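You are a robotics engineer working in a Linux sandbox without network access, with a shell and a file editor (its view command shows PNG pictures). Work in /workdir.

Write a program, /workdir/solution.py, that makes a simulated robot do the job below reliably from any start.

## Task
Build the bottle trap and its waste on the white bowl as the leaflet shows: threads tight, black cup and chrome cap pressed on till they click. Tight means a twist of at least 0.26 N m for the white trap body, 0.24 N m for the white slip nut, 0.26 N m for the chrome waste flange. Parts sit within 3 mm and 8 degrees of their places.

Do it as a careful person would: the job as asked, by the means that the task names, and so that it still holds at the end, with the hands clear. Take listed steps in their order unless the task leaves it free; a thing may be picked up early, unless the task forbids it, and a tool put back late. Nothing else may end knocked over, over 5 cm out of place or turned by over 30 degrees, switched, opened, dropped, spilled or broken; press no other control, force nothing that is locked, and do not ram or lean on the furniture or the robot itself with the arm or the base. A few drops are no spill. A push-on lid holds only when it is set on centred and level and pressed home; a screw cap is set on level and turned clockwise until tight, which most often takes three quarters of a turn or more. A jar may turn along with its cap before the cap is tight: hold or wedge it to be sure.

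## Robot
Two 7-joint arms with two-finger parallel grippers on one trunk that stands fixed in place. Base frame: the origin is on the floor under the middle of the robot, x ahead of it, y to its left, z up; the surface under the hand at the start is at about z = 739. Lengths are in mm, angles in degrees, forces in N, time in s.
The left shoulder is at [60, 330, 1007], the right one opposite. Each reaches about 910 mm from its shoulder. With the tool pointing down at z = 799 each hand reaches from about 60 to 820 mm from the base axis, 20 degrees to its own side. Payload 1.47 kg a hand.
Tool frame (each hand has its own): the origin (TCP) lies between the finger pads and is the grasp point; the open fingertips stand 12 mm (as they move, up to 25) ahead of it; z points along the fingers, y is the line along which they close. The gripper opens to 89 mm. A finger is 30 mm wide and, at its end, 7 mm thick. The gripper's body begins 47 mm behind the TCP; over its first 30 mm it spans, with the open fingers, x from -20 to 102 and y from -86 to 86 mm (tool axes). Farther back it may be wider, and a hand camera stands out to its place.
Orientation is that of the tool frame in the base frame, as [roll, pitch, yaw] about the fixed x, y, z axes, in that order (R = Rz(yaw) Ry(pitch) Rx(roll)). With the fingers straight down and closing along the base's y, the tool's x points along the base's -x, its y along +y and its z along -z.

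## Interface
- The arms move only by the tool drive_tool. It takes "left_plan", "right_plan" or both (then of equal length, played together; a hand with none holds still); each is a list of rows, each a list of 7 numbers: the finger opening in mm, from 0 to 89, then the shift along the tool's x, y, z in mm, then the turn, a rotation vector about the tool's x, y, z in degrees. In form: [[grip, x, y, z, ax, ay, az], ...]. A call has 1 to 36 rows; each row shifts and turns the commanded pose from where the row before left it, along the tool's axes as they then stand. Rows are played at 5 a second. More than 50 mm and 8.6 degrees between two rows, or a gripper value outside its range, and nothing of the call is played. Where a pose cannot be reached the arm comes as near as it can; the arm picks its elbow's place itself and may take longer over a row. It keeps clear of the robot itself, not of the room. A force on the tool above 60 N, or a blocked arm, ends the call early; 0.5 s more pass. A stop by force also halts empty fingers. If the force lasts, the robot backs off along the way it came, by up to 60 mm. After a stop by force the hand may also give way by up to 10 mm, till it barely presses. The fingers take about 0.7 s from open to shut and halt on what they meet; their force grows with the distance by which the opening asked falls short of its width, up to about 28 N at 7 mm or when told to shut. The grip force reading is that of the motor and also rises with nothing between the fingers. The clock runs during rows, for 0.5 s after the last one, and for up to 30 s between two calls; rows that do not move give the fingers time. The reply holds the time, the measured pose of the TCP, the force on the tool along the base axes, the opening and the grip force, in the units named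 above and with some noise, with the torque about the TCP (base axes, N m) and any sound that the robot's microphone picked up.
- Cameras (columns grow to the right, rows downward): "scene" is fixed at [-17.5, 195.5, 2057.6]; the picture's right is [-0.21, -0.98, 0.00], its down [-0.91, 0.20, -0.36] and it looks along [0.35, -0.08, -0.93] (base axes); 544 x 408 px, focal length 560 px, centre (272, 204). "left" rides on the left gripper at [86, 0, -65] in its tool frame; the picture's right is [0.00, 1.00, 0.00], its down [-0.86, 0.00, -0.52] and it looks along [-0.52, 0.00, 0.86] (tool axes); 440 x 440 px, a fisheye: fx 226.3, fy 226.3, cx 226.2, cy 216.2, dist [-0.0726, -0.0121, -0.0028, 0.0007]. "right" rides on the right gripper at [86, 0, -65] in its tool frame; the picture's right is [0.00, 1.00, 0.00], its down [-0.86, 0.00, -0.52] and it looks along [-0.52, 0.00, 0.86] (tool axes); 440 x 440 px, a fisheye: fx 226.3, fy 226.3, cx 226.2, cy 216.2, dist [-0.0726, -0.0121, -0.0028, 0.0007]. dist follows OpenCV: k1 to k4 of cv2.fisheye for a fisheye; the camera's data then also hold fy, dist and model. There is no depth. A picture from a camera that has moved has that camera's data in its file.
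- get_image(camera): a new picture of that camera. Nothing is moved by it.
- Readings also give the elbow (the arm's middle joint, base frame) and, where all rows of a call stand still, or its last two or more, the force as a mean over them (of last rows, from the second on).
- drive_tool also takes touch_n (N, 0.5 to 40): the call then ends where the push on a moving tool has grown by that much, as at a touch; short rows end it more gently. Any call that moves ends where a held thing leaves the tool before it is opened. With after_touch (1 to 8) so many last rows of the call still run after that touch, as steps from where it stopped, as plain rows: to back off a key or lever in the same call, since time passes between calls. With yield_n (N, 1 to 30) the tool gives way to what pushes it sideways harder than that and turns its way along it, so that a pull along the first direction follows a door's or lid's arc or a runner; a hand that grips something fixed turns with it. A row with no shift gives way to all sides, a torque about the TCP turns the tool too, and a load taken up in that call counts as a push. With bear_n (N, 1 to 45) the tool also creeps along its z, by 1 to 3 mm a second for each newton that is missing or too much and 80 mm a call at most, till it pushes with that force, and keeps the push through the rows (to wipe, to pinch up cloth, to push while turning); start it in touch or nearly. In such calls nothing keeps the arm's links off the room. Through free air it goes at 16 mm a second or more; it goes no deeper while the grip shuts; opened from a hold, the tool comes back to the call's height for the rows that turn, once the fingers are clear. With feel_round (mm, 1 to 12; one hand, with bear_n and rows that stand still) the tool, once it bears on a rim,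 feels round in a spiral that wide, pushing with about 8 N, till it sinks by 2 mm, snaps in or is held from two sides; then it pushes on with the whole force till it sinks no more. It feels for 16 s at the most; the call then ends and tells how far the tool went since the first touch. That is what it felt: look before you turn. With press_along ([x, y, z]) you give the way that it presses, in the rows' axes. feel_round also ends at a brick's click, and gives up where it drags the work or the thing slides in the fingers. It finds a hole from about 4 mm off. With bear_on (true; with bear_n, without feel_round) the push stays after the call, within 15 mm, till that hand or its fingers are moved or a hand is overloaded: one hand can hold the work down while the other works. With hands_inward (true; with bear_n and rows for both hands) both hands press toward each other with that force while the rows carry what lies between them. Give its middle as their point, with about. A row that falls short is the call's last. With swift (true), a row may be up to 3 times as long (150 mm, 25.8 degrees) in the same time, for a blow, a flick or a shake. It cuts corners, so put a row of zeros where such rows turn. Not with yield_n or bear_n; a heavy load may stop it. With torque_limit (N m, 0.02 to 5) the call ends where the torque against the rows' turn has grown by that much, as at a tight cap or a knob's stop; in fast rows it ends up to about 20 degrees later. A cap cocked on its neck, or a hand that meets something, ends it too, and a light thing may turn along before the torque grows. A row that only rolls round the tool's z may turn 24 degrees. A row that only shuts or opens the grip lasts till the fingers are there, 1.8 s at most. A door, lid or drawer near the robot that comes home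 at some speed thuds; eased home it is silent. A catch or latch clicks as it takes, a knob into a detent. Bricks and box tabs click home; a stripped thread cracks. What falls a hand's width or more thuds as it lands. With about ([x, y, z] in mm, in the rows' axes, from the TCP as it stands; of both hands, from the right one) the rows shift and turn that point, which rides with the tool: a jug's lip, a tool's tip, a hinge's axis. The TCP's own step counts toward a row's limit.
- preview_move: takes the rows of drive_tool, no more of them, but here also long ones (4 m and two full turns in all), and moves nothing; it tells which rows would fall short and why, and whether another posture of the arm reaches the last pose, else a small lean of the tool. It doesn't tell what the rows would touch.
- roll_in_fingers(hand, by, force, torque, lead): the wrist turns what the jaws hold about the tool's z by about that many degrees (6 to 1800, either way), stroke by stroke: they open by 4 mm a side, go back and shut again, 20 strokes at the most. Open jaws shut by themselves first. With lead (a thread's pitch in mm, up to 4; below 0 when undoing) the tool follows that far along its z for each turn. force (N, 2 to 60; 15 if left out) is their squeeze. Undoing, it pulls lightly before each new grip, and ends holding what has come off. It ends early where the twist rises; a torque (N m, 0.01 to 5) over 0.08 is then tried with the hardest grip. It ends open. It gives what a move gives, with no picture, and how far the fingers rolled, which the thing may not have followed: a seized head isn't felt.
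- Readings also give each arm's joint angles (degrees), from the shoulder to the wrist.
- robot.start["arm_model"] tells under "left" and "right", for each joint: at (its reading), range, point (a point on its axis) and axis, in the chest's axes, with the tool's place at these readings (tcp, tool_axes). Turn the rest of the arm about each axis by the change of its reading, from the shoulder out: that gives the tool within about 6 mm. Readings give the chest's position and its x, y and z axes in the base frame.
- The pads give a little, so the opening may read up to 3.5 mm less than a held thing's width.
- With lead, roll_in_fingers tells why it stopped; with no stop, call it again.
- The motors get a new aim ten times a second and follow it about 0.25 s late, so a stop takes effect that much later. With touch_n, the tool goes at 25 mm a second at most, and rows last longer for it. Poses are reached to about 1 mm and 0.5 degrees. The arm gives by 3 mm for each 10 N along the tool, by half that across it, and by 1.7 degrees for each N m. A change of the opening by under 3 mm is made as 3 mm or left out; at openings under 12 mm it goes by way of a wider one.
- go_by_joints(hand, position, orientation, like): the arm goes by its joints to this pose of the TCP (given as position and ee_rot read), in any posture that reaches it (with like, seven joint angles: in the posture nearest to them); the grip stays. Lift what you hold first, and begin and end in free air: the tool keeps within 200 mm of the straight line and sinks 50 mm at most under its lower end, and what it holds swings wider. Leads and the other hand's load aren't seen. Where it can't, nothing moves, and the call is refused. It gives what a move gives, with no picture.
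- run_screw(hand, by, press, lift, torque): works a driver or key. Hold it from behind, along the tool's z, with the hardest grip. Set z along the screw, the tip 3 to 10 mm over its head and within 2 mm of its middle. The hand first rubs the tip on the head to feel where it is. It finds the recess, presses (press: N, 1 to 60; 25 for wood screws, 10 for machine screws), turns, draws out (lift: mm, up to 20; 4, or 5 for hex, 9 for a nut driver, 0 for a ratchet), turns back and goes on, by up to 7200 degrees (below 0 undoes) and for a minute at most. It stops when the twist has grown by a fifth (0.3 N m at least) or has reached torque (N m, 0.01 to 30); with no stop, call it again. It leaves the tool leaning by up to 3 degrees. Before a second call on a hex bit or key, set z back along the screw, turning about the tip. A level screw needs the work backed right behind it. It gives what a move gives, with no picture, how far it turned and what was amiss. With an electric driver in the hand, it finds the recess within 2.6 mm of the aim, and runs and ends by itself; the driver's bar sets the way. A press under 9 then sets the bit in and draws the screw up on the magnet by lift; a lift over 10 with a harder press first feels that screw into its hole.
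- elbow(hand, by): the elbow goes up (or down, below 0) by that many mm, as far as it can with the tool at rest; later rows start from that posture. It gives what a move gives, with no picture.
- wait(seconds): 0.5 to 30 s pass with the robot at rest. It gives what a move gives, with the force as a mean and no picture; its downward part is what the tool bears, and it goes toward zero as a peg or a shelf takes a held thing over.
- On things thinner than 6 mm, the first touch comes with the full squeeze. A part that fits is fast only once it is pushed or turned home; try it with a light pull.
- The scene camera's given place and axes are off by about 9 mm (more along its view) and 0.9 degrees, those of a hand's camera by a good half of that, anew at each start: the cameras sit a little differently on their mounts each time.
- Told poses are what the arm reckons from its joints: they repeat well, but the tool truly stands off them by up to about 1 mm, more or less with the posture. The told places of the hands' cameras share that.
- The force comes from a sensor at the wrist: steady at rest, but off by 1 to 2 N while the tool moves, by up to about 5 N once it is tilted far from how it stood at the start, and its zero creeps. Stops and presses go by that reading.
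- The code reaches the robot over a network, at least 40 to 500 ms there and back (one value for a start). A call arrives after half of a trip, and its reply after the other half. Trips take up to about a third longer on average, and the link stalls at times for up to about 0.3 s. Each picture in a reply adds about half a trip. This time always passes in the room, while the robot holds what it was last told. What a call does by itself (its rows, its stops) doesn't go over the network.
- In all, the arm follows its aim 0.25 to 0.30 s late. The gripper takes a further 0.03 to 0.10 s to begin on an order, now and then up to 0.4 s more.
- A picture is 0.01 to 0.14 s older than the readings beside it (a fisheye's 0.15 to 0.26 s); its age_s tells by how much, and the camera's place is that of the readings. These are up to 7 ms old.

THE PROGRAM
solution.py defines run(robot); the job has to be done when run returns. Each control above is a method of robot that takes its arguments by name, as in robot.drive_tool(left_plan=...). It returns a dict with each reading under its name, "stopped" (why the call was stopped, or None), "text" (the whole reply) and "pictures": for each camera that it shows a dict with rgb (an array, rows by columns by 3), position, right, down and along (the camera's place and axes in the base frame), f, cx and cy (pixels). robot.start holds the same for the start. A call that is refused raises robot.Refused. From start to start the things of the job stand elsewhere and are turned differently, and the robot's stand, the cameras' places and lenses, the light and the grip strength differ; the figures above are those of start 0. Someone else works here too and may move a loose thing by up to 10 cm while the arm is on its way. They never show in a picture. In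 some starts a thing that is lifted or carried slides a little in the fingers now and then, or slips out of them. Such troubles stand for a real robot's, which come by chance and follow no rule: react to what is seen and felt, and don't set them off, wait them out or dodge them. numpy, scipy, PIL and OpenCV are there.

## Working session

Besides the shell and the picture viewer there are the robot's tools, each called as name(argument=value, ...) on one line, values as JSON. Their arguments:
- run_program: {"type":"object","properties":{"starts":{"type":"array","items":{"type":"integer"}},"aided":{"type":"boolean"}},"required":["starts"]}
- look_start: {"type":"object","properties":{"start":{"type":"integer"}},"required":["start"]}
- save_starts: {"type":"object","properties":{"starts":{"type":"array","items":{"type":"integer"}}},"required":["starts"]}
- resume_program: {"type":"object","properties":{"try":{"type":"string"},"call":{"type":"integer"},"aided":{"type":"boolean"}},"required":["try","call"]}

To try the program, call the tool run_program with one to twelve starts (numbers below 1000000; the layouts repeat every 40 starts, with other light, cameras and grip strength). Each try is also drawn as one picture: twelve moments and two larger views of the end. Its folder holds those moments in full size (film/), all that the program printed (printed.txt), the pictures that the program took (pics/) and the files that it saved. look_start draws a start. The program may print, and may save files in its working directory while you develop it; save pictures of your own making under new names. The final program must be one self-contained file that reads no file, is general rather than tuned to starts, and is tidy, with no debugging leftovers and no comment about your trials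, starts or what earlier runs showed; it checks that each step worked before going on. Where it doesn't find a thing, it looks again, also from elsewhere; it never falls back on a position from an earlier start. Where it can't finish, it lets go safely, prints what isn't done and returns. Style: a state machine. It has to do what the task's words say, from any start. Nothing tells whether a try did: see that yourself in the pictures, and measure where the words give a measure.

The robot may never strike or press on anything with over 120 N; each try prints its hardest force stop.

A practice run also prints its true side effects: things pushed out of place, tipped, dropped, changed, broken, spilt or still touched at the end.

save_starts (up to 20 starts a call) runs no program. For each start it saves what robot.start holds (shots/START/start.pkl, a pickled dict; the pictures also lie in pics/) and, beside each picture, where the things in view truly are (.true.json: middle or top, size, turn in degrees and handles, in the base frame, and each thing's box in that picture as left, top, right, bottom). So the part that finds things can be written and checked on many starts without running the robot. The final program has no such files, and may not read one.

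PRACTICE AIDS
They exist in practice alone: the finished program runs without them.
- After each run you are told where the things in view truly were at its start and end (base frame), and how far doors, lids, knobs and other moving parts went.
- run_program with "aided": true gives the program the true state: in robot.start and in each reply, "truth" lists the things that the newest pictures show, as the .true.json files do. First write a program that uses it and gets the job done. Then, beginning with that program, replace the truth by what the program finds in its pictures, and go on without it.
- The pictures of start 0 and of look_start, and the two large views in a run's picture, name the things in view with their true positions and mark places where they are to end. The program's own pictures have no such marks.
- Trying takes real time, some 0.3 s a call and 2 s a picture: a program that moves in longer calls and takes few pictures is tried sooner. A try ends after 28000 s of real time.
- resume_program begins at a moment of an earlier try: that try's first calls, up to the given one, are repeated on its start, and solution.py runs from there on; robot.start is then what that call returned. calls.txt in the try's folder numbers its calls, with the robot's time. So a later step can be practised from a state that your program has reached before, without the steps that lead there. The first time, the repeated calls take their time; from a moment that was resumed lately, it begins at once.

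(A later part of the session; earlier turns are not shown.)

```bash
cd /workdir && sed -n 1,330p src/i_build.py
```

```text
# ------------------------------------------------------- the state machine

HOVER = 16.0
MOST_SETBACKS = 8
MOST_ATTEMPTS = 14
PECKS = [radius * turn(Z * 360 * number / count)[:, 0]
         for radius, count in ((0, 2), (0.9, 5), (1.8, 9), (2.8, 12)) for number in range(count)]


class State(Enum):
    CALIBRATE = auto()
    SURVEY = auto()
    CHOOSE = auto()
    LOCATE = auto()
    GRASP = auto()
    SET_DOWN = auto()
    SET_ON = auto()
    PRESS = auto()
    SCREW = auto()
    AIM_OUTLET = auto()
    CHECK = auto()
    INSPECT = auto()
    RECOVER = auto()
    FINISH = auto()


class Destination(NamedTuple):
    state: State         # that takes a part there
    places: list         # the part's poses to choose from
    way_out: np.ndarray  # the shift by which the hand leaves


class Builder:
    """Each state has a method of its name, which returns the next state or raises a Setback."""

    def __init__(self, robot):
        self.link, self.bench = Link(robot), Bench()
        self.pilot = Pilot(self.link, self.bench)
        self.bowl, _, self.body, _, _, self.nut, self.cup, *_ = self.bench.kit
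        self.arm, self.part, self.views, self.destination = self.pilot.arms[0], None, [], []
        self.setbacks, self.attempts, self.surveys, self.is_on_stack = 0, 0, 0, False

    def run(self):
        state = State.CALIBRATE
        while state is not None:
            try:
                state = getattr(self, state.name.lower())()
            except Setback as setback:
                print(f"{state.name}: {setback}")
                self.setbacks += 1
                self.pilot.variety = 0.5 * self.setbacks
                state = State.RECOVER if self.setbacks < MOST_SETBACKS else State.FINISH

    # Getting to know the work place

    def calibrate(self):
        """Finds the bowl, calibrates both arms on it, then finds the board and the leaflet."""
        self.bowl.pose, self.bench.level = None, TABLE + BOARD_THICKNESS
        for arm in self.pilot.arms:
            arm.calibration = Calibration()
            arm.swing_to(arm.home, arm.kinematics.solve(arm.home))
        views = [view for arm in self.pilot.arms for view in self.calibrate_arm(arm)]
        self.bench.board, self.bench.half_size = find_board(views, self.bowl.pose[:3, 3])
        self.bench.leaflet = find_leaflet(views, self.bench.board, self.bench.half_size)
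        self.bench.peg = apply(self.bench.board, PEG)
        return State.SURVEY

    def calibrate_arm(self, arm):
        """Looks at the bowl from all sides and touches its rim; returns two views of the whole table."""
        known, overviews, views, feet = self.bowl.pose, [], [], []
        for sideways in (300, 100, -100):
            place = [510 + 25 * (self.setbacks % 3), (sideways - 50 * (self.setbacks % 2)) * arm.side, TABLE + 310]
            tool = pose(place, turn(Z * 180) @ DOWN @ turn(Y * 31))
            arm.swing_to(tool, arm.kinematics.solve(tool))
            arm.set_grip(0)
            overviews.append(arm.look())
        arm.calibration.white = np.percentile(overviews[-1].rgb, 85, axis=(0, 1))
        area = (np.array([550, 0, self.bench.level]), (230, 230)) if known is None else (known[:3, 3], (25, 25))
        foot = self.spot_bowl(overviews[1:], *area)
        for distance in (130, 80, 80, 80, 80):
            self.bowl.pose, self.bench.level = pose(foot), foot[2]
            views.append(self.pilot.look_at(arm, foot + Z * self.bowl.shape.height, distance, views[-2:]))
            arm.calibration.mount = np.eye(4)
            feet.append(self.spot_bowl(views[-1:], foot, (35, 35)))
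            foot = guess_mount(views, feet)
        _, foot = fit_mount(self.bowl, views + overviews, foot, 9)
        self.bowl.pose, self.bench.level = pose(foot), foot[2]
        error = Z * self.press_home(self.bowl, [arm], 22)
        arm.calibration.mount = shifted(arm.calibration.mount, error @ views[0].told[:3, :3])
        score, foot = fit_mount(self.bowl, views + overviews, foot + error, 0)
        if score < 0.72 - 0.05 * self.setbacks or (known is not None and norm(foot - known[:3, 3]) > 8):
            raise Setback(f"the {arm.name} camera's views of the bowl don't agree")
        self.bowl.pose = pose(foot) if known is None else known
        self.bench.level = self.bowl.pose[2, 3]
        arm.calibration.offset = self.bowl.pose[:3, 3] - foot
        arm.settle()
        self.pilot.park(arm)
        return overviews[:2]

    def spot_bowl(self, views, centre, reach):
        foot = find_bowl(self.bowl, views, centre, reach)
        if foot is None:
            raise Setback("the bowl isn't to be seen")
        return foot

    def survey(self):
        """Looks over the board for all loose parts; when that is repeated, also farther round it."""
        length, width = self.bench.half_size
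        places = [(0.2, -0.5), (0.2, 0.5), (0.62, 0.5), (0.62, -0.5), (1.05, -0.5), (1.05, 0.5)]
        if self.surveys:
            places += [(1.5, 0.7), (1.5, -0.7), (0.9, -1.2), (0.3, -1.2), (0.9, 1.3), (1.4, 1.6), (1.9, 0)]
        views = []
        for arm in (self.arm, self.pilot.other(self.arm)):
            eyes = [(-arm.side * x * length, y * width, 240 + 20 * (self.surveys % 3)) for x, y in places]
            views += self.pilot.look_down(arm, apply(self.bench.board, eyes))
        reach = np.array([width + 110, length + 150]) + 250 * bool(self.surveys)
        taken = [self.bowl.middle, *(point for point in self.bench.leaflet[::5] if point[2] > self.bench.level + 80)]
        for part, where in find_parts(self.bench.loose, views, self.bench.board[:3, 3], reach, taken).items():
            part.pose = where
        self.surveys += 1
        missing = [part for part in self.bench.loose if part.pose is None]
        if missing and (self.surveys == 1 or missing[0] is self.bench.loose[0]):
            raise Setback(f"the {missing[0].name} isn't to be seen")
        return State.CHOOSE

    def choose(self):
        """Takes the leaflet's next part, or first one that stands where the body's outlet will sweep."""
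        if not self.bench.loose:
            return State.FINISH
        self.part, self.is_on_stack = self.bench.loose[0], False
        if self.part.pose is None:
            return State.SURVEY
        if self.part is self.body:
            self.part = next(filter(self.is_in_the_way, self.bench.loose[1:]), self.body)
        return State.LOCATE

    def is_in_the_way(self, part):
        if part.pose is None:
            return False
        skin = part.skin - self.bowl.pose[:3, 3]
        return np.any((skin[:, 2] > 52) & (norm(skin[:, :2]) < 68))

    # Fetching a part

    def look_round(self, point, distance):
        views = [self.pilot.look_at(self.arm, point, distance)]
        return views + [self.pilot.look_at(self.arm, point, distance, views)]

    def locate(self):
        """Looks at the part from close by; if it has gone, searches round there."""
        part, level = self.part, self.bench.level
        plan = self.plan_grasp()
        self.arm = plan[1] if plan else self.pilot.nearer(part.middle)
        self.views = self.look_round(part.middle, 65 + part.shape.extent)
        score, where = refine(part, self.views, part.pose, level)
        if score > 0.68 and self.is_at(part, where, self.views[-1]):
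            part.pose = where
            return State.GRASP
        taken = [other.middle for other in self.bench.kit if other is not part and other.pose is not None]
        for views in (self.views, self.views[-1:]):
            found = find_parts([part], views, np.array([*part.middle[:2], level]), (130, 130), taken)
            if found and self.is_at(part, found[part], self.views[-1]):
                moved = apart(found[part], part.pose)[0] > 25 or len(views) == 1
                part.pose = found[part]
                if moved:
                    raise Setback(f"the {part.name} has moved")
                return State.GRASP
        part.pose = None
        raise Setback(f"the {part.name} has gone")

    @staticmethod
    def is_at(part, where, view):
        score, seen = rated_fit(part, [view], where, (1.5, 1.5, 0, 0, 0, 0), 3)
        return score > SURE and apart(seen, where)[0] < 3

    def destinations(self):
        """Where the part may go next, the best first."""
        part = self.part
        if part is self.bench.loose[0]:
            yield Destination(State.SET_ON, [self.bench.on_stack(part.rest, yaw) for yaw in AZIMUTHS],
                              Z * max(part.entry + HOVER - part.rest, 35))
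        yield from self.resting_places(part.pose)

    def resting_places(self, origin):
        """Free places on the board for the part to stand at and, if it is lying, to lie at."""
        part = self.part
        spots = self.bench.free_spots(part, origin[:3, 3])
        lying = next(tilt for tilt in (*part.tilts, 90) if tilt > 40)
        for tilts in [[0], [lying, -lying]][:1 + (tilt_of(origin) > 40)]:
            attitudes = [part.shape.resting(tilt) for tilt in tilts]
            yield Destination(State.SET_DOWN, [pose(spot, turn(Z * yaw)) @ attitude for spot in spots
                                               for yaw in AZIMUTHS[::2] for attitude in attitudes], Z * STAND_OFF)

    def way_up(self):
        if self.is_on_stack:
            return Z * max(STAND_OFF, self.bench.level + self.part.entry + HOVER - self.part.pose[2, 3])
        return STAND_OFF * (self.part.pose[:3, 2] if tilt_of(self.part.pose) < 30 else Z)

    def plan_grasp(self):
        """A grasp that suits both where the part lies and where it goes: that destination, the arm and its load."""
        part, work = self.part, [self.part, *self.bench.stack]
        for destination in self.destinations():
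            state, places, way_out = destination
            least, plan = np.inf, None
            ways = [(hold, lean) for hold in part.holds for lean in hold.leans]
            for (rank, (hold, lean)), arm in itertools.product(enumerate(ways), self.pilot.arms):
                penalty = 0.3 * rank * part.pose[2, 2] ** 2 + 0.4 * (arm is not self.arm)
                tools = [tool for tool in (part.pose @ hold.tool(azimuth, lean) for azimuth in AZIMUTHS)
                         if penalty < least and tool[2, 2] < -0.3 and abs(tool[2, 1]) < 0.45]
                gaps = hold.clear, hold.width
                cost, tool = self.pilot.best(Room(self.bench, arm, gaps, work if self.is_on_stack else [part]),
                                             tools, self.way_up())
                if penalty + cost < least:
                    room = Room(self.bench, arm, gaps, work if state is State.SET_ON else (), [part])
                    in_tool = inverse(tool) @ part.pose
                    grasp = hold.tool(90, lean) if part.shape.is_round else inverse(in_tool)
                    cost += penalty + self.pilot.best(room, places @ grasp, way_out)[0]
                    if cost < least:
                        least, plan = cost, (destination, arm, Load(part, hold, part.pose, grasp, in_tool))
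            if plan:
                return plan
        return None

    def grasp(self):
        """Makes sure that the part is still there, takes it and lifts it."""
        self.count_attempt()
        plan = self.plan_grasp()
        if plan is None:
            self.part.pose = None
            raise Setback(f"there is no way to take the {self.part.name}")
        self.destination, arm, load = plan
        self.arm, part, hold, way_up = arm, self.part, load.hold, self.way_up()
        self.pilot.approach(arm, part.pose @ inverse(load.in_tool), way_up, max(hold.clear, 40))
        view = arm.look()
        if not self.is_on_stack:
            if not self.is_at(part, part.pose, view):
                raise Setback(f"the {part.name} has moved")
            where = refine(part, [*self.views, view], part.pose, self.bench.level)[1]
            part.pose = pose(where[:3, 3], swing(part.pose[:3, 2], where[:3, 2]) @ part.pose[:3, :3])
        arm.set_grip(hold.clear)
        arm.reach_in(part.pose @ inverse(load.in_tool))
        arm.set_grip(hold.grip)
        load.in_tool = inverse(arm.tool) @ part.pose
        load.in_tool[1, 3] -= apply(load.in_tool, Z * hold.height)[1]
        if not arm.has(hold):
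            arm.set_grip(hold.clear)
            raise Setback(f"the fingers have missed the {part.name}")
        arm.load, part.pose, self.is_on_stack, self.link.clicks = load, None, False, 0
        arm.back_out()
        self.see_load(arm.look())
        return self.destination.state

    def see_load(self, view):
        """Measures how the part sits in the fingers."""
        arm, part, load = self.arm, self.part, self.arm.load
        if not arm.has(load.hold):
            arm.load = None
            raise Setback(f"the {part.name} has slipped out")
        guess, closing = arm.tool @ load.in_tool, arm.tool[:3, 1]
        across = unit(np.cross(closing, Z))
        axes = np.column_stack([across, closing, np.cross(across, closing)])
        score, where = rated_fit(part, [view], guess, (1, 0.3, 0.4, 0.3, 1.5, 0.3), 4, axes=axes)
        for reach in (7, 14):
            slid_score, slid = rated_fit(part, [view], guess, (6, 0.5, 6, 1, 10, 1), reach, axes=axes)
            if slid_score > score + 0.08:
                score, where = slid_score, slid
        if score < 0.8 * SURE:
            raise Setback(f"the {part.name} isn't seen in the fingers")
        load.in_tool = inverse(arm.tool) @ where

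    def carry(self, destinations, lift):
        """Takes the load to above the first destination that it can reach; returns the tool's pose down there."""
        arm, load = self.arm, self.arm.load
        for state, places, way_out in destinations:
            room = Room(self.bench, arm, (load.hold.clear, load.hold.width), self.bench.stack * (state is State.SET_ON))
            cost, tool = self.pilot.best(room, places @ load.grasp, way_out)
            if cost < np.inf:
                self.pilot.approach(arm, tool, Z * lift)
                arm.retreat = tool[:3, 3] + way_out, Z
                return tool
        raise Setback(f"there is no way to put down the {self.part.name}")

    def let_go(self):
        arm, load = self.arm, self.arm.load
        self.part.pose, arm.load = arm.tool @ load.in_tool, None
        arm.set_grip(load.hold.clear)
        arm.back_out()

    def set_down(self):
        """Puts the part on a free spot of the board, or else back, to take it anew from there."""
        arm, load = self.arm, self.arm.load
        back = Destination(State.SET_DOWN, [load.origin], Z * STAND_OFF)
        place = self.carry([*self.resting_places(load.origin), back], STAND_OFF) @ inverse(load.grasp)
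        held = arm.aim @ load.in_tool
        tool = pose(place[:3, 3], swing(held[:3, 2], place[:3, 2]) @ held[:3, :3]) @ inverse(load.in_tool)
        arm.move(shifted(tool, Z * 22), 14)
        for _ in range(2):
            if not arm.feel(shifted(tool, -Z * 4)) or arm.tool[2, 3] < tool[2, 3] + 4:
                self.let_go()
                return State.CHOOSE
        raise Setback(f"something is under the {self.part.name}")

    # Building it in

    def set_on(self):
        """Lines the part up with the stack by sight, lowers it by touch and lets go."""
        arm, part, load, support = self.arm, self.part, self.arm.load, self.bench.highest
        self.carry([self.destination], part.entry + HOVER - part.rest)
        for _ in range(3):
            view = arm.look()
            self.see_load(view)
            held = arm.tool @ load.in_tool
            seen, score = fit_pose(support.shape, [view], support.pose, (0.7, 0.7, 0.3, 0, 0, 0), 4,
                                   [(part.shape, held), *self.hiders(support)])
            if score > SURE:
                support.pose[:2, 3] = seen[:2, 3]
            lined_up = pose(self.bench.on_stack(part.entry + HOVER)[:3, 3], upright(held))
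            if max(apart(held, lined_up)) < 2.5:
                break
            arm.move(lined_up @ inverse(load.in_tool), 10)
        arm.move(shifted(lined_up, Z * (4 - HOVER)) @ inverse(load.in_tool), 6)
        self.lower()
        if part.press and part.home < part.rest:
            tool = arm.aim
            arm.bear(14, tool)
            arm.bear(0, tool)
        self.is_on_stack, part.turned = True, 0.0
        self.let_go()
        return State.PRESS if part.press else State.SCREW
```

```bash
cd /workdir && sed -n 331,600p src/i_build.py; cat dev/wrap.py dev/mk.sh
```

```text
    def lower(self):
        """Lowers the load to its rest; where it catches, pecks round that place."""
        arm, part = self.arm, self.part
        centre, lowest, misses = arm.aim, np.inf, 0
        floor = self.bench.level + arm.aim[2, 3] - (arm.aim @ arm.load.in_tool)[2, 3]
        while misses < len(PECKS):
            x, y, _ = centre[:3, 3] + PECKS[misses]
            if misses > 1:
                arm.play([shifted(arm.aim, Z * 2), pose([x, y, arm.aim[2, 3] + 2], centre[:3, :3])])
            arm.feel(pose([x, y, floor + part.rest - 3], centre[:3, :3]))
            height = arm.tool[2, 3] - floor
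            if height < part.rest + (1.3 if misses < 6 else 3.0):
                return
            if height < lowest - 2.5:
                centre, lowest, misses = pose([x, y, 0], centre[:3, :3]), height, 0
            misses += 1
        raise Setback(f"the {part.name} doesn't go on")

    def hiders(self, part):
        return [(other.shape, other.pose) for other in self.bench.stack if other is not part]

    def press(self):
        """Presses the part home with the fingertips."""
        part = self.part
        height = self.press_home(part, self.pilot.arms, 4)
        if not -2 < height - part.home < (1.0 if part.clicks and not self.link.clicks else 2.0):
            raise Setback(f"the {part.name} stands {height - part.home:.1f} mm off its place")
        return State.CHECK

    def press_home(self, part, arms, beyond):
        """Presses on a part, harder and harder till it is home; returns its height above the board."""
        hold, way_out = part.press, self.bench.way_over(part, part.press)
        tools = [self.bench.on_stack(part.home) @ hold.tool(azimuth, lean) for lean in hold.leans for azimuth in AZIMUTHS]
        plans = []
        for arm, rank in itertools.product(arms, range(len(hold.leans))):
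            penalty = rank + (arm is not self.arm)
            if penalty < min(plans, key=first, default=[np.inf])[0]:
                room = Room(self.bench, arm, [hold.clear], self.bench.stack, [part])
                cost, tool = self.pilot.best(room, tools[rank * len(AZIMUTHS):][:len(AZIMUTHS)], way_out)
                plans.append((cost + penalty, arm, tool))
        cost, arm, tool = min(plans, key=first)
        if cost == np.inf:
            raise Setback(f"there is no way to press on the {part.name}")
        self.arm = arm
        self.pilot.approach(arm, tool, way_out, hold.clear)
        arm.settle()
        arm.move(pose([*tool[:2, 3], arm.aim[2, 3] - 5], tool[:3, :3]))
        for force in part.forces:
            for _ in range(6):
                if arm.read("contact_force")[2] < 4 and not arm.feel(shifted(tool, -Z * beyond)):
                    raise Setback(f"the fingers didn't meet the {part.name}")
                if arm.bear(force, tool) > 0.6 * force:
                    break
            excess = arm.tool[2, 3] + PAD_GIVE * arm.read("contact_force")[2] - tool[2, 3]
            if force > part.forces[0] and excess < 0.8 and (self.link.clicks or not part.clicks):
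                break
        arm.bear(0, tool)
        arm.back_out()
        return part.home + excess

    def screw(self):
        """Screws the part tight."""
        wrench = Wrench(self.pilot, self.part)
        self.arm = wrench.arm
        try:
            is_tight = self.screw_body(wrench) if self.part is self.body else self.screw_held(wrench)
        finally:
            wrench.release()
        if not is_tight:
            raise Setback(f"the {self.part.name} doesn't get tight")
        return State.AIM_OUTLET

    def screw_body(self, wrench):
        """The bowl is pressed to the board, and at last wedged. The barrel, by the outlet, takes the final twist."""
        helper = self.pilot.other(wrench.arm)
        wedge = self.plan_wedge(wrench, helper)
        azimuth = wrench.middle + 12 + (0 if wedge is None else wrap(heading(-wedge[:3, 2]) - wrench.middle))
        wrench.descend()
        if not self.body.turned:
            wrench.turn(self.outlet_past(azimuth + 245 + THREAD_TURN) - 360, 26)
        wrench.run_on(22, 50)
        wrench.turn(max(self.outlet_past(azimuth + 188) - 10, 0))
        wrench.go_round(azimuth + wrap(self.outlet_past(azimuth + 198)))
        wrench.change_hold(BODY_BARREL)
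        if wedge is None or self.setbacks % 3 == 2:
            return wrench.nip(52, 40)
        wrench.bear(28)
        outward = unit(-wedge[:3, 2] * [1, 1, 0])
        self.pilot.approach(helper, wedge, -STAND_OFF * wedge[:3, 2], WEDGE_GAP, alone=False)
        helper.reach_in(shifted(wedge, 7 * outward))
        try:
            if not helper.feel(shifted(wedge, -8 * outward)):
                raise Setback("the hand that wedges hasn't met the bowl")
            helper.move(helper.loaded(helper.tool, 26, outward), 3)
            is_tight = wrench.nip(28, 32)
        finally:
            helper.move(shifted(wedge, 7 * outward), 5)
        self.pilot.park(helper)
        return is_tight

    def plan_wedge(self, wrench, helper):
        """The pose at which the other hand jams the bowl in its holder, if possible well off the turning arm."""
        posture = wrench.arm.kinematics.solve(wrench.seat @ BODY_BARREL.tool(wrench.middle, wrench.lean))
        room = Room(self.bench, helper, [WEDGE_GAP], gone=[self.body, *self.bench.stack],
                    obstacles=wrench.arm.kinematics.hull(wrench.arm.joints if posture is None else posture))
        for angles in (np.arange(72, 145, 8), np.arange(32, 72, 8)):
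            sides = wrench.middle + wrench.arm.side * angles
            wedges = [self.bench.on_stack(0) @ wedge_pose(side, lean) for side in sides for lean in (42, 38)
                      if wrench.low + 23 < side < wrench.high - 11]
            if (wedge := self.pilot.best(room, wedges, back=STAND_OFF)[1]) is not None:
                return wedge
        return None

    def screw_held(self, wrench):
        """The other hand holds against: the body's outlet for the nut, the cup for the flange."""
        helper = self.pilot.other(wrench.arm)
        if self.part is self.nut:
            hold, tools = OUTLET_HOLD, self.outlet_grasps(self.body.pose)
        else:
            hold, tools = CUP_HOLD, [self.cup.pose @ CUP_HOLD.tool(yaw, *CUP_HOLD.leans) for yaw in AZIMUTHS]
        room = Room(self.bench, helper, (hold.clear, hold.width), [self.part, *self.bench.stack])
        tool = self.pilot.choose("hold against", room, self.off_the_turning_arm(tools), back=STAND_OFF)
        self.pilot.approach(helper, tool, -STAND_OFF * tool[:3, 2], hold.clear, alone=False)
        try:
            helper.reach_in(tool)
            helper.set_grip(0)
            if not helper.has(hold):
                raise Setback("the hand that holds against has no grip")
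            wrench.descend()
            wrench.run_on(6, 90)
            is_tight = wrench.nip(4, 90)
            wrench.release()
        finally:
            helper.set_grip(hold.clear)
        self.pilot.park(helper)
        return is_tight

    def off_the_turning_arm(self, tools):
        """Those poses at which the hand that holds against comes from its own side of the stack."""
        arm = self.pilot.nearer(self.bowl.middle)
        ahead = heading(arm.outward(self.bowl.middle))
        return [tool for tool in tools if 85 < arm.side * (heading(tool[:3, 2]) - ahead) % 360 < 200]

    def outlet_grasps(self, body_pose):
        return self.off_the_turning_arm(body_pose @ OUTLET.frame @ OUTLET_HOLD.tool(180, lean)
                                        for lean in OUTLET_HOLD.leans)

    def outlet_past(self, direction):
        """How far the outlet has to turn clockwise to point in a direction."""
        return (heading(self.body.pose[:3, 0]) - direction) % 360

    def turn_due(self):
        """How far the outlet has to turn: to the hand that holds against the nut, and after that along the board."""
        if self.part is not self.body:
            angle = self.outlet_past(heading(self.bench.board[:3, 0]))
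            return angle if abs(wrap(angle)) > 4 else 0
        helper = self.pilot.other(self.pilot.nearer(self.bowl.middle))
        room = Room(self.bench, helper, [OUTLET_HOLD.clear], gone=self.bench.kit[:self.bench.kit.index(self.cup)])
        tools = [tool for yaw in AZIMUTHS for tool in self.outlet_grasps(self.bench.on_stack(self.body.home, yaw))]
        least, tool = self.pilot.best(room, tools, back=STAND_OFF)
        if self.pilot.best(room, self.outlet_grasps(self.body.pose), back=STAND_OFF)[0] <= least + 1.5:
            return 0
        return self.outlet_past(heading(-tool[:3, 2]))

    def aim_outlet(self):
        """Turns the whole stack, always clockwise so that no thread comes loose."""
        angle, before = self.turn_due(), self.body.pose
        if angle:
            self.count_attempt()
            wrench = Wrench(self.pilot, self.part)
            try:
                wrench.descend()
                wrench.turn(angle)
            finally:
                wrench.release()
            self.body.pose = turned(before, turn(-Z * angle), before[:3, 3])
        return State.CHECK

    # Checking, and coping

    def find_on_stack(self, heights):
        """Looks for the part on the stack's axis, near some heights; returns how sure that is, and its pose."""
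        part = self.part
        top = max(part.home + part.shape.height, self.bench.highest.home + self.bench.highest.shape.height)
        self.views = self.look_round(self.bench.on_stack(top)[:3, 3], 55)
        yaw = self.see_outlet() if part.twist else 0
        return max((rated_fit(part, self.views, self.bench.on_stack(height, yaw), (1.5, 1.5, 3, 2, 2, 0),
                              hiders=self.hiders(part)) for height in heights), key=first)

    def see_outlet(self):
        """Notes and returns the direction in which the body's outlet points."""
        hiders = [*self.hiders(self.body), (Shape(self.body.shape.lathes[0]), self.bench.on_stack(self.body.home))]
        score, yaw = find_outlet(self.views, self.bench.on_stack(self.body.home), hiders)
        if score < 0.5:
            raise Setback("the outlet isn't to be seen")
        self.body.pose = self.bench.on_stack(self.body.home, yaw)
        return yaw

    def check(self):
        """Sees that the part sits at its place, and notes where exactly that is."""
        part = self.part
        score, where = self.find_on_stack([part.home])
        if score < SURE or abs(where[2, 3] - self.bench.level - part.home) > 3 or tilt_of(where) > 8:
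            raise Setback(f"the {part.name} isn't seen at its place")
        part.pose = pose([*apply(where, 2 * part.shape.middle)[:2], self.bench.level + part.home], upright(where))
        if part.twist and self.turn_due():
            return State.AIM_OUTLET
        self.bench.stack.append(part)
        self.setbacks, self.attempts, self.surveys, self.pilot.variety, self.is_on_stack = 0, 0, 0, 0.0, False
        return State.CHOOSE

    def count_attempt(self):
        """Keeps the states from going round in a circle."""
        self.attempts += 1
        if self.attempts > MOST_ATTEMPTS:
            raise Setback(f"there is no progress with the {self.part.name}")

    def inspect(self):
        """Finds out what has become of a part that was left on the stack."""
        part = self.part
        score, where = self.find_on_stack(np.arange(part.home, part.entry + 6, 6))
        if score < SURE:
            part.pose = None
            return State.CHOOSE
        part.pose = where
        if part.turned or (where[2, 3] - self.bench.level < part.rest + 3 and tilt_of(where) < 8):
            return State.PRESS if part.press else State.SCREW
        return State.GRASP

    def recover(self):
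        """Draws the hands back and picks the state to go on with."""
        for arm in self.pilot.arms:
            arm.back_out()
        if self.bench.board is None:
            return State.CALIBRATE
        if self.arm.load:
            return State.SET_DOWN
        return State.INSPECT if self.is_on_stack else State.CHOOSE

    def finish(self):
        """Puts down what is still held, takes the hands away and tells how far the job got."""
        steps = [self.set_down] * bool(self.arm.load) + [partial(self.pilot.park, arm) for arm in self.pilot.arms]
        for step in steps:
            try:
                step()
            except Setback as setback:
                print(f"FINISH: {setback}")
        missing = ", ".join(part.name for part in self.bench.loose)
        print(f"Not done, not built in: {missing}." if missing else "The bottle trap is built.")


def run(robot):
    Builder(robot).run()


# ================= DEV WRAPPER =================
import os,re,sys,time,pickle,traceback
np.set_printoptions(precision=1,suppress=True,linewidth=200)
_STD=('time_s','left_','right_','chest','left joints','right joints')
class Stop(Exception): pass
class Rec:
    def __init__(s,robot):
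        s.r=robot; s.Refused=robot.Refused; s.start=robot.start; s.T={}; s.n=0; s.t=0; s.t0=time.time()
        for t in robot.start.get('truth') or []: s.T[t['name']]=t
    def __getattr__(s,k):
        def f(**kw):
            if time.time()-s.t0>REAL_LIMIT: raise Stop('real time')
            r=getattr(s.r,k)(**kw); s.n+=1; s.t=r.get('time_s',s.t)
            for t in r.get('truth') or []: s.T[t['name']]=t
            ex=[l[:100] for l in r['text'].split('\n') if not l.startswith(_STD) and l!='taken' and 'stops so far' not in l]
            h=kw.get('hand') or ('left' if 'left_plan' in kw else 'right' if 'right_plan' in kw else None)
            if h:
                rows=kw.get(h+'_plan'); g=lambda w:np.array(r[h+'_'+w]); fr=sys._getframe(2); names=[]
                while fr and len(names)<2:
                    if fr.f_code.co_name not in('play','move','_swing','swing_to','w','feel','<lambda>'): names.append(fr.f_code.co_name)
                    fr=fr.f_back
                print('    .',s.n,'%.0fs'%s.t,h[0],'<'.join(names),len(rows) if rows else 'J',g('position'),'F',g('contact_force'),'Tz %.2f'%g('wrist_torque')[2],'g',r[h+'_finger_gap'],'' if rows else 'dq%.0f'%np.abs(g('joint angles')-kw['like']).max(),'j3=%.0f'%g('joint angles')[2],*[e.replace('the force on the tool changed by as much as was asked','TOUCH').split(';')[0] for e in ex])
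            elif ex and k!='wait' or any('heard' in e for e in ex): print('    .',s.n,k,ex)
            return r
        return f
def _short(p): return p.name.split()[-1] if p else '-'
def run(robot):
    out=sys.stdout; sys.stdout=open('log.txt','w',buffering=1); rec=Rec(robot); B=Builder(rec); notes=[]; shots=[]; G=globals()
    def tru(p,W=None):
        t=rec.T.get(p.name); b=rec.T.get('white trap bowl')
        if not t: return ''
        s='true '+str(t['centre'])+' z%.0f yaw%.0f t%d'%(t['foot_top_z'][0]-B.bench.level,t['yaw'],t['tilt'])
        if W is not None: s+=' err '+str(apply(W,p.shape.middle+X*14*(p is B.body))-t['centre'])+' t%.1f yaw%.0f'%(tilt_of(W),heading(W[:3,0]))
        if p in(B.body,B.nut) and b: s+=' bowl yaw%.0f t%d body yaw%.0f'%(b['yaw'],b['tilt'],rec.T[B.body.name]['yaw'])
        return s
    def spy(owner,name,say):
        f=owner[name] if isinstance(owner,dict) else getattr(owner,name)
        def w(*a,**k):
            r=f(*a,**k); say(r,*a); return r
        owner.__setitem__(name,w) if isinstance(owner,dict) else setattr(owner,name,w)
    def look(v,a):
        shots.append(dict(n=rec.n,state=B.state,part=B.part and B.part.name,arm=a.name,rgb=v.rgb.astype(np.uint8),view={k:x for k,x in vars(v).items() if k not in('rgb','calibration')},cal=vars(a.calibration),T=dict(rec.T),gap=a.gap,load=a.load and a.load.in_tool.copy(),poses={p.name:None if p.pose is None else p.pose.copy() for p in B.bench.kit},level=B.bench.level))
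    spy(Arm,'look',look)
    def fit(r,p,*a):
        fr=sys._getframe(2); c=fr.f_code.co_name
        if c=='<genexpr>': c=fr.f_back.f_code.co_name
        if c in('see_load','is_at','find_on_stack','see_outlet'): print('   fit',c,_short(p),'%.2f'%r[0],'moved',r[1][:3,3]-a[1][:3,3],tru(p,r[1]))
    spy(G,'rated_fit',fit)
    spy(G,'refine',lambda r,p,*a:sys._getframe(2).f_code.co_name!='sightings' and print('   refine',_short(p),'%.2f'%r[0],tru(p,r[1])))
    spy(G,'fit_pose',lambda r,sh,v,g,*a:sys._getframe(2).f_code.co_name in('set_on','see_stack') and print('   support %.2f'%r[1],r[0][:3,3]-g[:3,3],tru(B.bench.highest,r[0])))
    spy(G,'fit_mount',lambda r,b,v,*a:print('   mount %.2f'%r[0],v[0].calibration.mount[:3,3],turn_vector(v[0].calibration.mount),tru(b,pose(r[1]))))
    spy(G,'find_board',lambda r,*a:print('   board',r[0][:3,3],heading(r[0][:3,0]),r[1],rec.T.get('trap parts board')))
    spy(G,'find_leaflet',lambda r,*a:print('   leaflet',r.mean(0),heading(r[-1]-r[28]),norm(r[-1]-r[28]),rec.T.get('trap leaflet')))
    spy(G,'find_parts',lambda r,parts,*a:[print('   found' if p in r else '   MISSING',_short(p),tru(p,r.get(p)) or p in r and (r[p][:3,3],tilt_of(r[p]))) for p in parts])
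    spy(G,'find_outlet',lambda r,*a:print('   outlet %.2f yaw %.0f'%r,tru(B.body)))
    spy(Wrench,'__init__',lambda r,w,*a:print('   wrench',w.arm.name,w.lean,w.low,w.high))
    spy(Wrench,'twist',lambda r,w:print('   twist %.2f turned %.0f'%(r,w.part.turned)))
    spy(B,'press_home',lambda r,p,*a:print('   pressed',_short(p),'%.1f'%(r-p.home),'clicks',B.link.clicks))
    for st in State:
        def w(name=st.name.lower(),f=getattr(B,st.name.lower())):
            B.state=name; print('==',name,_short(B.part),rec.n,'%.0fs'%rec.t,'real %.0f'%(time.time()-rec.t0))
            if name=='choose' and len(B.bench.stack)>=STOP_AT: raise Stop('stop at')
            try: r=f()
            except Setback as e:
                notes.append(f'{name}({_short(B.part)})@{rec.n}: {e}'[:150])
                if len(notes)>=DEV_SETBACKS: print(e); raise Stop('setbacks')
                raise
            if name=='grasp' and B.arm.load: l=B.arm.load; print('   load',B.arm.name,'lean %.0f'%(angle_between(l.grasp[:3,2],-Z)*np.sign(l.grasp[2,0])),r)
            return r
        setattr(B,st.name.lower(),w)
    end='END'
    try: B.run()
    except Stop as e: end=str(e)
    except Exception: traceback.print_exc(file=sys.stdout); end='CRASH '+traceback.format_exc()[-300:]
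    pickle.dump(shots,open('shots.pkl','wb'))
    msg=f'{end} built {len(B.bench.stack)-1} t={rec.t:.0f} real={time.time()-rec.t0:.0f} '+' | '.join(notes); print('RESULT',msg); sys.stdout=out; print(msg)
# mk.sh STOP_AT DEV_SETBACKS REAL_LIMIT  (no args: the clean program)
cd /workdir; cat src/*.py > solution.py
if [ -n "$1" ]; then cat dev/wrap.py >> solution.py; echo "STOP_AT,DEV_SETBACKS,REAL_LIMIT=$1,$2,$3" >> solution.py; fi
python3 -m py_compile solution.py && rm -rf __pycache__
```

```bash
cd /workdir && ls runs | tail -15; grep -v "^    \." runs/024_start9/log.txt | cut -c1-190 | sed -n 18,110p
```

```text
023_start31
023_start6
024_start0
024_start1
024_start13
024_start21
024_start22
024_start24
024_start28
024_start3
024_start31
024_start36
024_start6
024_start9
025_start0
   found flange true [311.0, -379.0, 772.0] z-0 yaw-83 t0 err [ 0.3 -1.1  0.5] t0.0 yaw-0
   found catcher true [294.0, -240.0, 778.0] z-0 yaw-115 t0 err [ 0.5 -0.3  0.5] t0.0 yaw-0
   found cap true [405.0, -272.0, 765.0] z-0 yaw20 t0 err [ 1. -0.  1.] t0.0 yaw0
== choose - 113 168s real 307
== locate seal 113 168s real 307
   refine seal 0.87 true [362.0, -143.0, 760.0] z-0 yaw158 t0 err [0.8 0.2 1. ] t0.0 yaw-90
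   fit is_at seal 0.86 moved [-0.3  0.3 -0. ] true [362.0, -143.0, 760.0] z-0 yaw158 t0 err [0.5 0.5 1. ] t0.0 yaw-90
== grasp seal 121 193s real 338
   fit is_at seal 0.88 moved [ 0.3  0.4 -0. ] true [362.0, -143.0, 760.0] z-0 yaw158 t0 err [1.1 0.7 1. ] t0.0 yaw-90
   refine seal 0.87 true [362.0, -143.0, 760.0] z-0 yaw158 t0 err [0.9 0.3 1. ] t0.0 yaw-90
   fit see_load seal 0.75 moved [ 0.3  0.4 -0.1] true [362.0, -143.0, 809.0] z48 yaw161 t0 err [0.7 1.1 0.6] t0.3 yaw-90
   fit see_load seal 0.79 moved [0.4 0.6 0.1] true [362.0, -143.0, 809.0] z48 yaw161 t0 err [0.9 1.3 0.8] t0.5 yaw-90
   fit see_load seal 0.78 moved [0.4 0.5 0. ] true [362.0, -143.0, 809.0] z48 yaw161 t0 err [0.8 1.2 0.7] t0.4 yaw-90
   load right lean 0 State.SET_ON
== set_on seal 131 206s real 357
   fit see_load seal 0.56 moved [ 0.  -0.1 -0. ] true [450.0, -87.0, 833.0] z72 yaw132 t0 err [ 1.3 -0.1  0.6] t0.5 yaw-120
   fit see_load seal 0.61 moved [-0.1 -0.4 -0.4] true [450.0, -87.0, 833.0] z72 yaw132 t0 err [ 1.2 -0.4  0.3] t0.4 yaw-120
   fit see_load seal 0.61 moved [-0.1 -0.4 -0.3] true [450.0, -87.0, 833.0] z72 yaw132 t0 err [ 1.2 -0.3  0.3] t0.4 yaw-120
   support 0.74 [ 0.5 -0.2 -0. ] true [451.0, -87.0, 784.0] z-0 yaw-91 t0 err [ 0.6 -0.4  0.5] t0.0 yaw-0
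== press seal 142 219s real 386
   pressed seal -2.9 clicks 0
PRESS: the green bowl seal stands -2.9 mm off its place
== recover seal 153 234s real 422
== inspect seal 153 234s real 422
   fit find_on_stack seal 0.79 moved [ 0.6 -1.1  1.8] true [451.0, -88.0, 814.0] z52 yaw135 t1 err [ 1.2 -0.5 -1.2] t0.4 yaw0
   fit find_on_stack seal 0.79 moved [ 0.6 -1.  -4. ] true [451.0, -88.0, 814.0] z52 yaw135 t1 err [ 1.2 -0.4 -1. ] t0.4 yaw0
== press seal 159 240s real 431
   pressed seal -3.0 clicks 0
PRESS: the green bowl seal stands -3.0 mm off its place
== recover seal 170 255s real 480
== inspect seal 170 255s real 480
   fit find_on_stack seal 0.70 moved [-0.4 -1.   1.7] true [451.0, -88.0, 814.0] z52 yaw132 t1 err [ 0.3 -0.5 -1.3] t1.2 yaw-0
   fit find_on_stack seal 0.69 moved [-0.3 -1.  -4.1] true [451.0, -88.0, 814.0] z52 yaw132 t1 err [ 0.3 -0.5 -1.1] t1.2 yaw-0
== press seal 176 262s real 489
   pressed seal -0.2 clicks 0
== check seal 187 279s real 534
   fit find_on_stack seal 0.79 moved [-0.9 -1.1 -1. ] true [450.0, -88.0, 810.0] z50 yaw132 t0 err [ 0.7 -0.5 -0. ] t0.1 yaw-0
== choose seal 193 285s real 542
== locate pipe 193 285s real 542
   refine pipe 0.76 true [476.0, -20.0, 803.0] z-0 yaw-167 t0 err [1.  0.2 1. ] t0.0 yaw0
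   fit is_at pipe 0.72 moved [-0.1  0.3 -0. ] true [476.0, -20.0, 803.0] z-0 yaw-167 t0 err [0.9 0.5 1. ] t0.0 yaw0
== grasp pipe 199 293s real 552
   fit is_at pipe 0.78 moved [-0.1  0.4 -0. ] true [476.0, -20.0, 803.0] z-0 yaw-167 t0 err [0.9 0.6 1. ] t0.0 yaw0
   refine pipe 0.77 true [476.0, -20.0, 803.0] z-0 yaw-167 t0 err [0.9 0.3 1. ] t0.0 yaw0
   fit see_load pipe 0.76 moved [-0.   0.2 -0. ] true [476.0, -20.0, 851.0] z47 yaw-167 t0 err [1.  0.1 0.3] t0.4 yaw0
   fit see_load pipe 0.80 moved [-0.4 -0.1 -2.1] true [476.0, -20.0, 851.0] z47 yaw-167 t0 err [ 0.9 -0.9 -1.8] t0.9 yaw0
   fit see_load pipe 0.80 moved [-0.4 -0.1 -2.1] true [476.0, -20.0, 851.0] z47 yaw-167 t0 err [ 0.9 -0.9 -1.8] t0.9 yaw0
   load right lean 0 State.SET_DOWN
== set_down pipe 208 304s real 569
== choose pipe 215 317s real 596
== locate body 215 317s real 596
   refine body 0.86 true [509.0, 170.0, 780.0] z-16 yaw86 t95 err [ 0.9  0.4 -0.1] t94.3 yaw86 bowl yaw-90 t0 body yaw86
   fit is_at body 0.86 moved [ 0.2 -0.1  0. ] true [509.0, 170.0, 780.0] z-16 yaw86 t95 err [ 1.   0.3 -0.1] t94.3 yaw86 bowl yaw-90 t0 body yaw86
== grasp body 221 329s real 611
   fit is_at body 0.80 moved [-1.5  0.5  0. ] true [509.0, 170.0, 780.0] z-16 yaw86 t95 err [-0.7  0.9 -0.1] t94.3 yaw86 bowl yaw-90 t0 body yaw86
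   refine body 0.82 true [509.0, 170.0, 780.0] z-16 yaw86 t95 err [0.6 0.6 0.7] t95.3 yaw86 bowl yaw-90 t0 body yaw86
   fit see_load body 0.71 moved [-0.9  0.2 -0.5] true [509.0, 171.0, 828.0] z32 yaw85 t95 err [-0.4 -0.   0.6] t94.7 yaw85 bowl yaw-90 t0 body yaw85
   fit see_load body 0.74 moved [-0.6  0.2 -0.2] true [509.0, 171.0, 828.0] z32 yaw85 t95 err [-0.2 -0.1  1.1] t94.5 yaw85 bowl yaw-90 t0 body yaw85
   fit see_load body 0.55 moved [-0.2  0.2 -0.8] true [509.0, 171.0, 828.0] z32 yaw85 t95 err [ 0.4 -0.2  1.5] t93.1 yaw85 bowl yaw-90 t0 body yaw85
   load left lean 100 State.SET_ON
== set_on body 233 351s real 644
   fit see_load body 0.80 moved [ 0.1 -0.1  0. ] true [461.0, -99.0, 873.0] z75 yaw-44 t0 err [ 0.   0.7 -0.4] t1.1 yaw-45 bowl yaw-90 t0 body yaw-44
   fit see_load body 0.81 moved [0.6 0.4 1.3] true [461.0, -99.0, 873.0] z75 yaw-44 t0 err [1.  2.  0.9] t2.3 yaw-45 bowl yaw-90 t0 body yaw-44
   fit see_load body 0.80 moved [0.4 0.2 1.9] true [461.0, -99.0, 873.0] z75 yaw-44 t0 err [1.3 2.7 1.6] t3.7 yaw-45 bowl yaw-90 t0 body yaw-44
   support 0.00 [0. 0. 0.] true [450.0, -88.0, 810.0] z50 yaw132 t0 err [ 0.7 -0.5  1. ] t0.0 yaw0
== screw body 246 371s real 687
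   wrench right 0 -292.2773328281707 -4.2773328281706995
   twist -0.01 turned 0
SCREW: the thread of the white trap body has jammed
== recover body 261 402s real 769
== inspect body 262 404s real 771
   outlet 0.68 yaw 71 true [456.0, -75.0, 849.0] z51 yaw69 t0 bowl yaw-21 t0 body yaw69
   fit find_on_stack body 0.68 moved [ 0.7 -0.   3.9] true [456.0, -75.0, 849.0] z51 yaw69 t0 err [-0.3 -0.1 -2.4] t0.3 yaw71 bowl yaw-21 t0 body yaw69
   fit find_on_stack body 0.71 moved [ 0.8 -0.2  0.6] true [456.0, -75.0, 849.0] z51 yaw69 t0 err [-0.1 -0.1  0.3] t0.5 yaw71 bowl yaw-21 t0 body yaw69
   fit find_on_stack body 0.71 moved [ 0.9 -0.2 -5.2] true [456.0, -75.0, 849.0] z51 yaw69 t0 err [-0.1 -0.1  0.5] t0.5 yaw71 bowl yaw-21 t0 body yaw69
   fit find_on_stack body 0.54 moved [ 1.1  0.4 -5.9] true [456.0, -75.0, 849.0] z51 yaw69 t0 err [-0.2  0.   6. ] t0.6 yaw71 bowl yaw-21 t0 body yaw69
== screw body 268 410s real 779
   wrench right 0 -292.2773328281707 -4.2773328281706995
   twist 0.00 turned 0
   twist 0.00 turned 0
   twist 0.01 turned 0
   twist -0.01 turned 1
SCREW: the thread of the white trap body has jammed
== recover body 293 468s real 942
== inspect body 294 470s real 944
   outlet 0.64 yaw 59 true [458.0, -76.0, 849.0] z51 yaw58 t0 bowl yaw6 t0 body yaw58
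   fit find_on_stack body 0.72 moved [0.6 0.1 6.5] true [458.0, -76.0, 849.0] z51 yaw58 t0 err [ 0.3 -0.2  0.3] t0.1 yaw59 bowl yaw6 t0 body yaw58
   fit find_on_stack body 0.72 moved [0.6 0.1 0.7] true [458.0, -76.0, 849.0] z51 yaw58 t0 err [ 0.4 -0.2  0.5] t0.1 yaw59 bowl yaw6 t0 body yaw58
   fit find_on_stack body 0.72 moved [ 0.6  0.1 -5.1] true [458.0, -76.0, 849.0] z51 yaw58 t0 err [ 0.4 -0.2  0.6] t0.1 yaw59 bowl yaw6 t0 body yaw58
   fit find_on_stack body 0.55 moved [ 1.   0.2 -7.1] true [458.0, -76.0, 849.0] z51 yaw58 t0 err [ 0.6 -0.1  4.7] t0.3 yaw59 bowl yaw6 t0 body yaw58
== screw body 300 478s real 953
   wrench right 0 -292.2773328281707 -4.2773328281706995
   twist 0.01 turned 0
```

```bash
cd /workdir && cat dev/shots.py dev/replay.py dev/lib.py | head -120
```

```text
from lib import *
def load(run):
    S=pickle.load(open(f'/workdir/runs/{run}/shots.pkl','rb'))
    for s in S:
        v=View.__new__(View); vars(v).update(s['view']); v.rgb=s['rgb'].astype(np.float32); v.calibration=Calibration(); vars(v.calibration).update(s['cal']); s['v']=v
    return S
KIT={p.name.split()[-1]:p for p in make_kit()}
if __name__=='__main__':
    S=load(sys.argv[1])
    if len(sys.argv)==2:
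        for i,s in enumerate(S): print(i,s['n'],s['state'],s['part'] and s['part'].split()[-1],s['arm'][0],end='; ')
    else:
        ims=[S[int(i)]['rgb'] for i in sys.argv[2:]]; save(ims,min(3,len(ims)))
# puts the mock into the state of a shot of a real run
from shots import *
import mock
def state_at(run,i,n=None):
    S=load(run); s=S[i]; n=int(run.split('start')[1])%40
    M=mock.Mock(n); M.pointing=False; M.width={}; B=Builder(M); M.bind(B); B.state=s['state']
    for p in B.bench.kit: p.pose=s['poses'][p.name]
    B.bench.level=s['level']; B.bench.board=shifted(M.board,Z*(s['level']-M.board[2,3])); B.bench.half_size=np.array([319,149.]); B.bench.leaflet=M.leaf
    for a in B.pilot.arms:
        P=s['v'].told_tool if a.name==s['arm'] else a.home
        M.put(a.name,P,a.kinematics.solve(P)); M.r[a.name+'_finger_gap']=s['gap'] if a.name==s['arm'] else 0; B.link.readings=M.r; a.aim=M.aim[a.name]=P
        if a.name==s['arm']: B.arm=a
    B.part=next((p for p in B.bench.kit if p.name==s['part']),None)
    return B,M,S
# loads the sources into one namespace
import glob,sys,pickle,time,os
_src=''.join(open(f).read() for f in sorted(glob.glob('/workdir/src/*.py')))
open('/tmp/all_src.py','w').write(_src)
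exec(compile(_src,'/tmp/all_src.py','exec'))
np.set_printoptions(precision=2,suppress=True,linewidth=170)
cv2.setNumThreads(1)
def overlay(view,items,scale=4,half=60,hiders=()):
    c=view.project(apply(items[0][1],items[0][0].middle)); x0,y0=int(c[0])-half,int(c[1])-half
    M=np.array([[1/scale,0,x0],[0,1/scale,y0]])
    im=cv2.warpAffine(view.rgb,M,(2*half*scale,2*half*scale),flags=cv2.WARP_INVERSE_MAP|cv2.INTER_CUBIC)
    im=(255*(im.clip(0,255)/255)**.75).astype(np.uint8)
    for sh,P in items:
        m=EdgeMatch(view,sh,inverse(view.camera)@P,2,hiders)
        if not m.count: continue
        for p,o in zip(m.pixels,m.outline):
            cv2.circle(im,(int(round((p[0]-x0)*scale)),int(round((p[1]-y0)*scale))),1,(255,0,0) if o else (0,255,255),-1)
    return im
def save(ims,cols,f='/workdir/dev/v.png'):
    ims=list(ims)
    while len(ims)%cols: ims.append(0*ims[0])
    cv2.imwrite(f,np.vstack([np.hstack(ims[i:i+cols]) for i in range(0,len(ims),cols)])[...,::-1])
```

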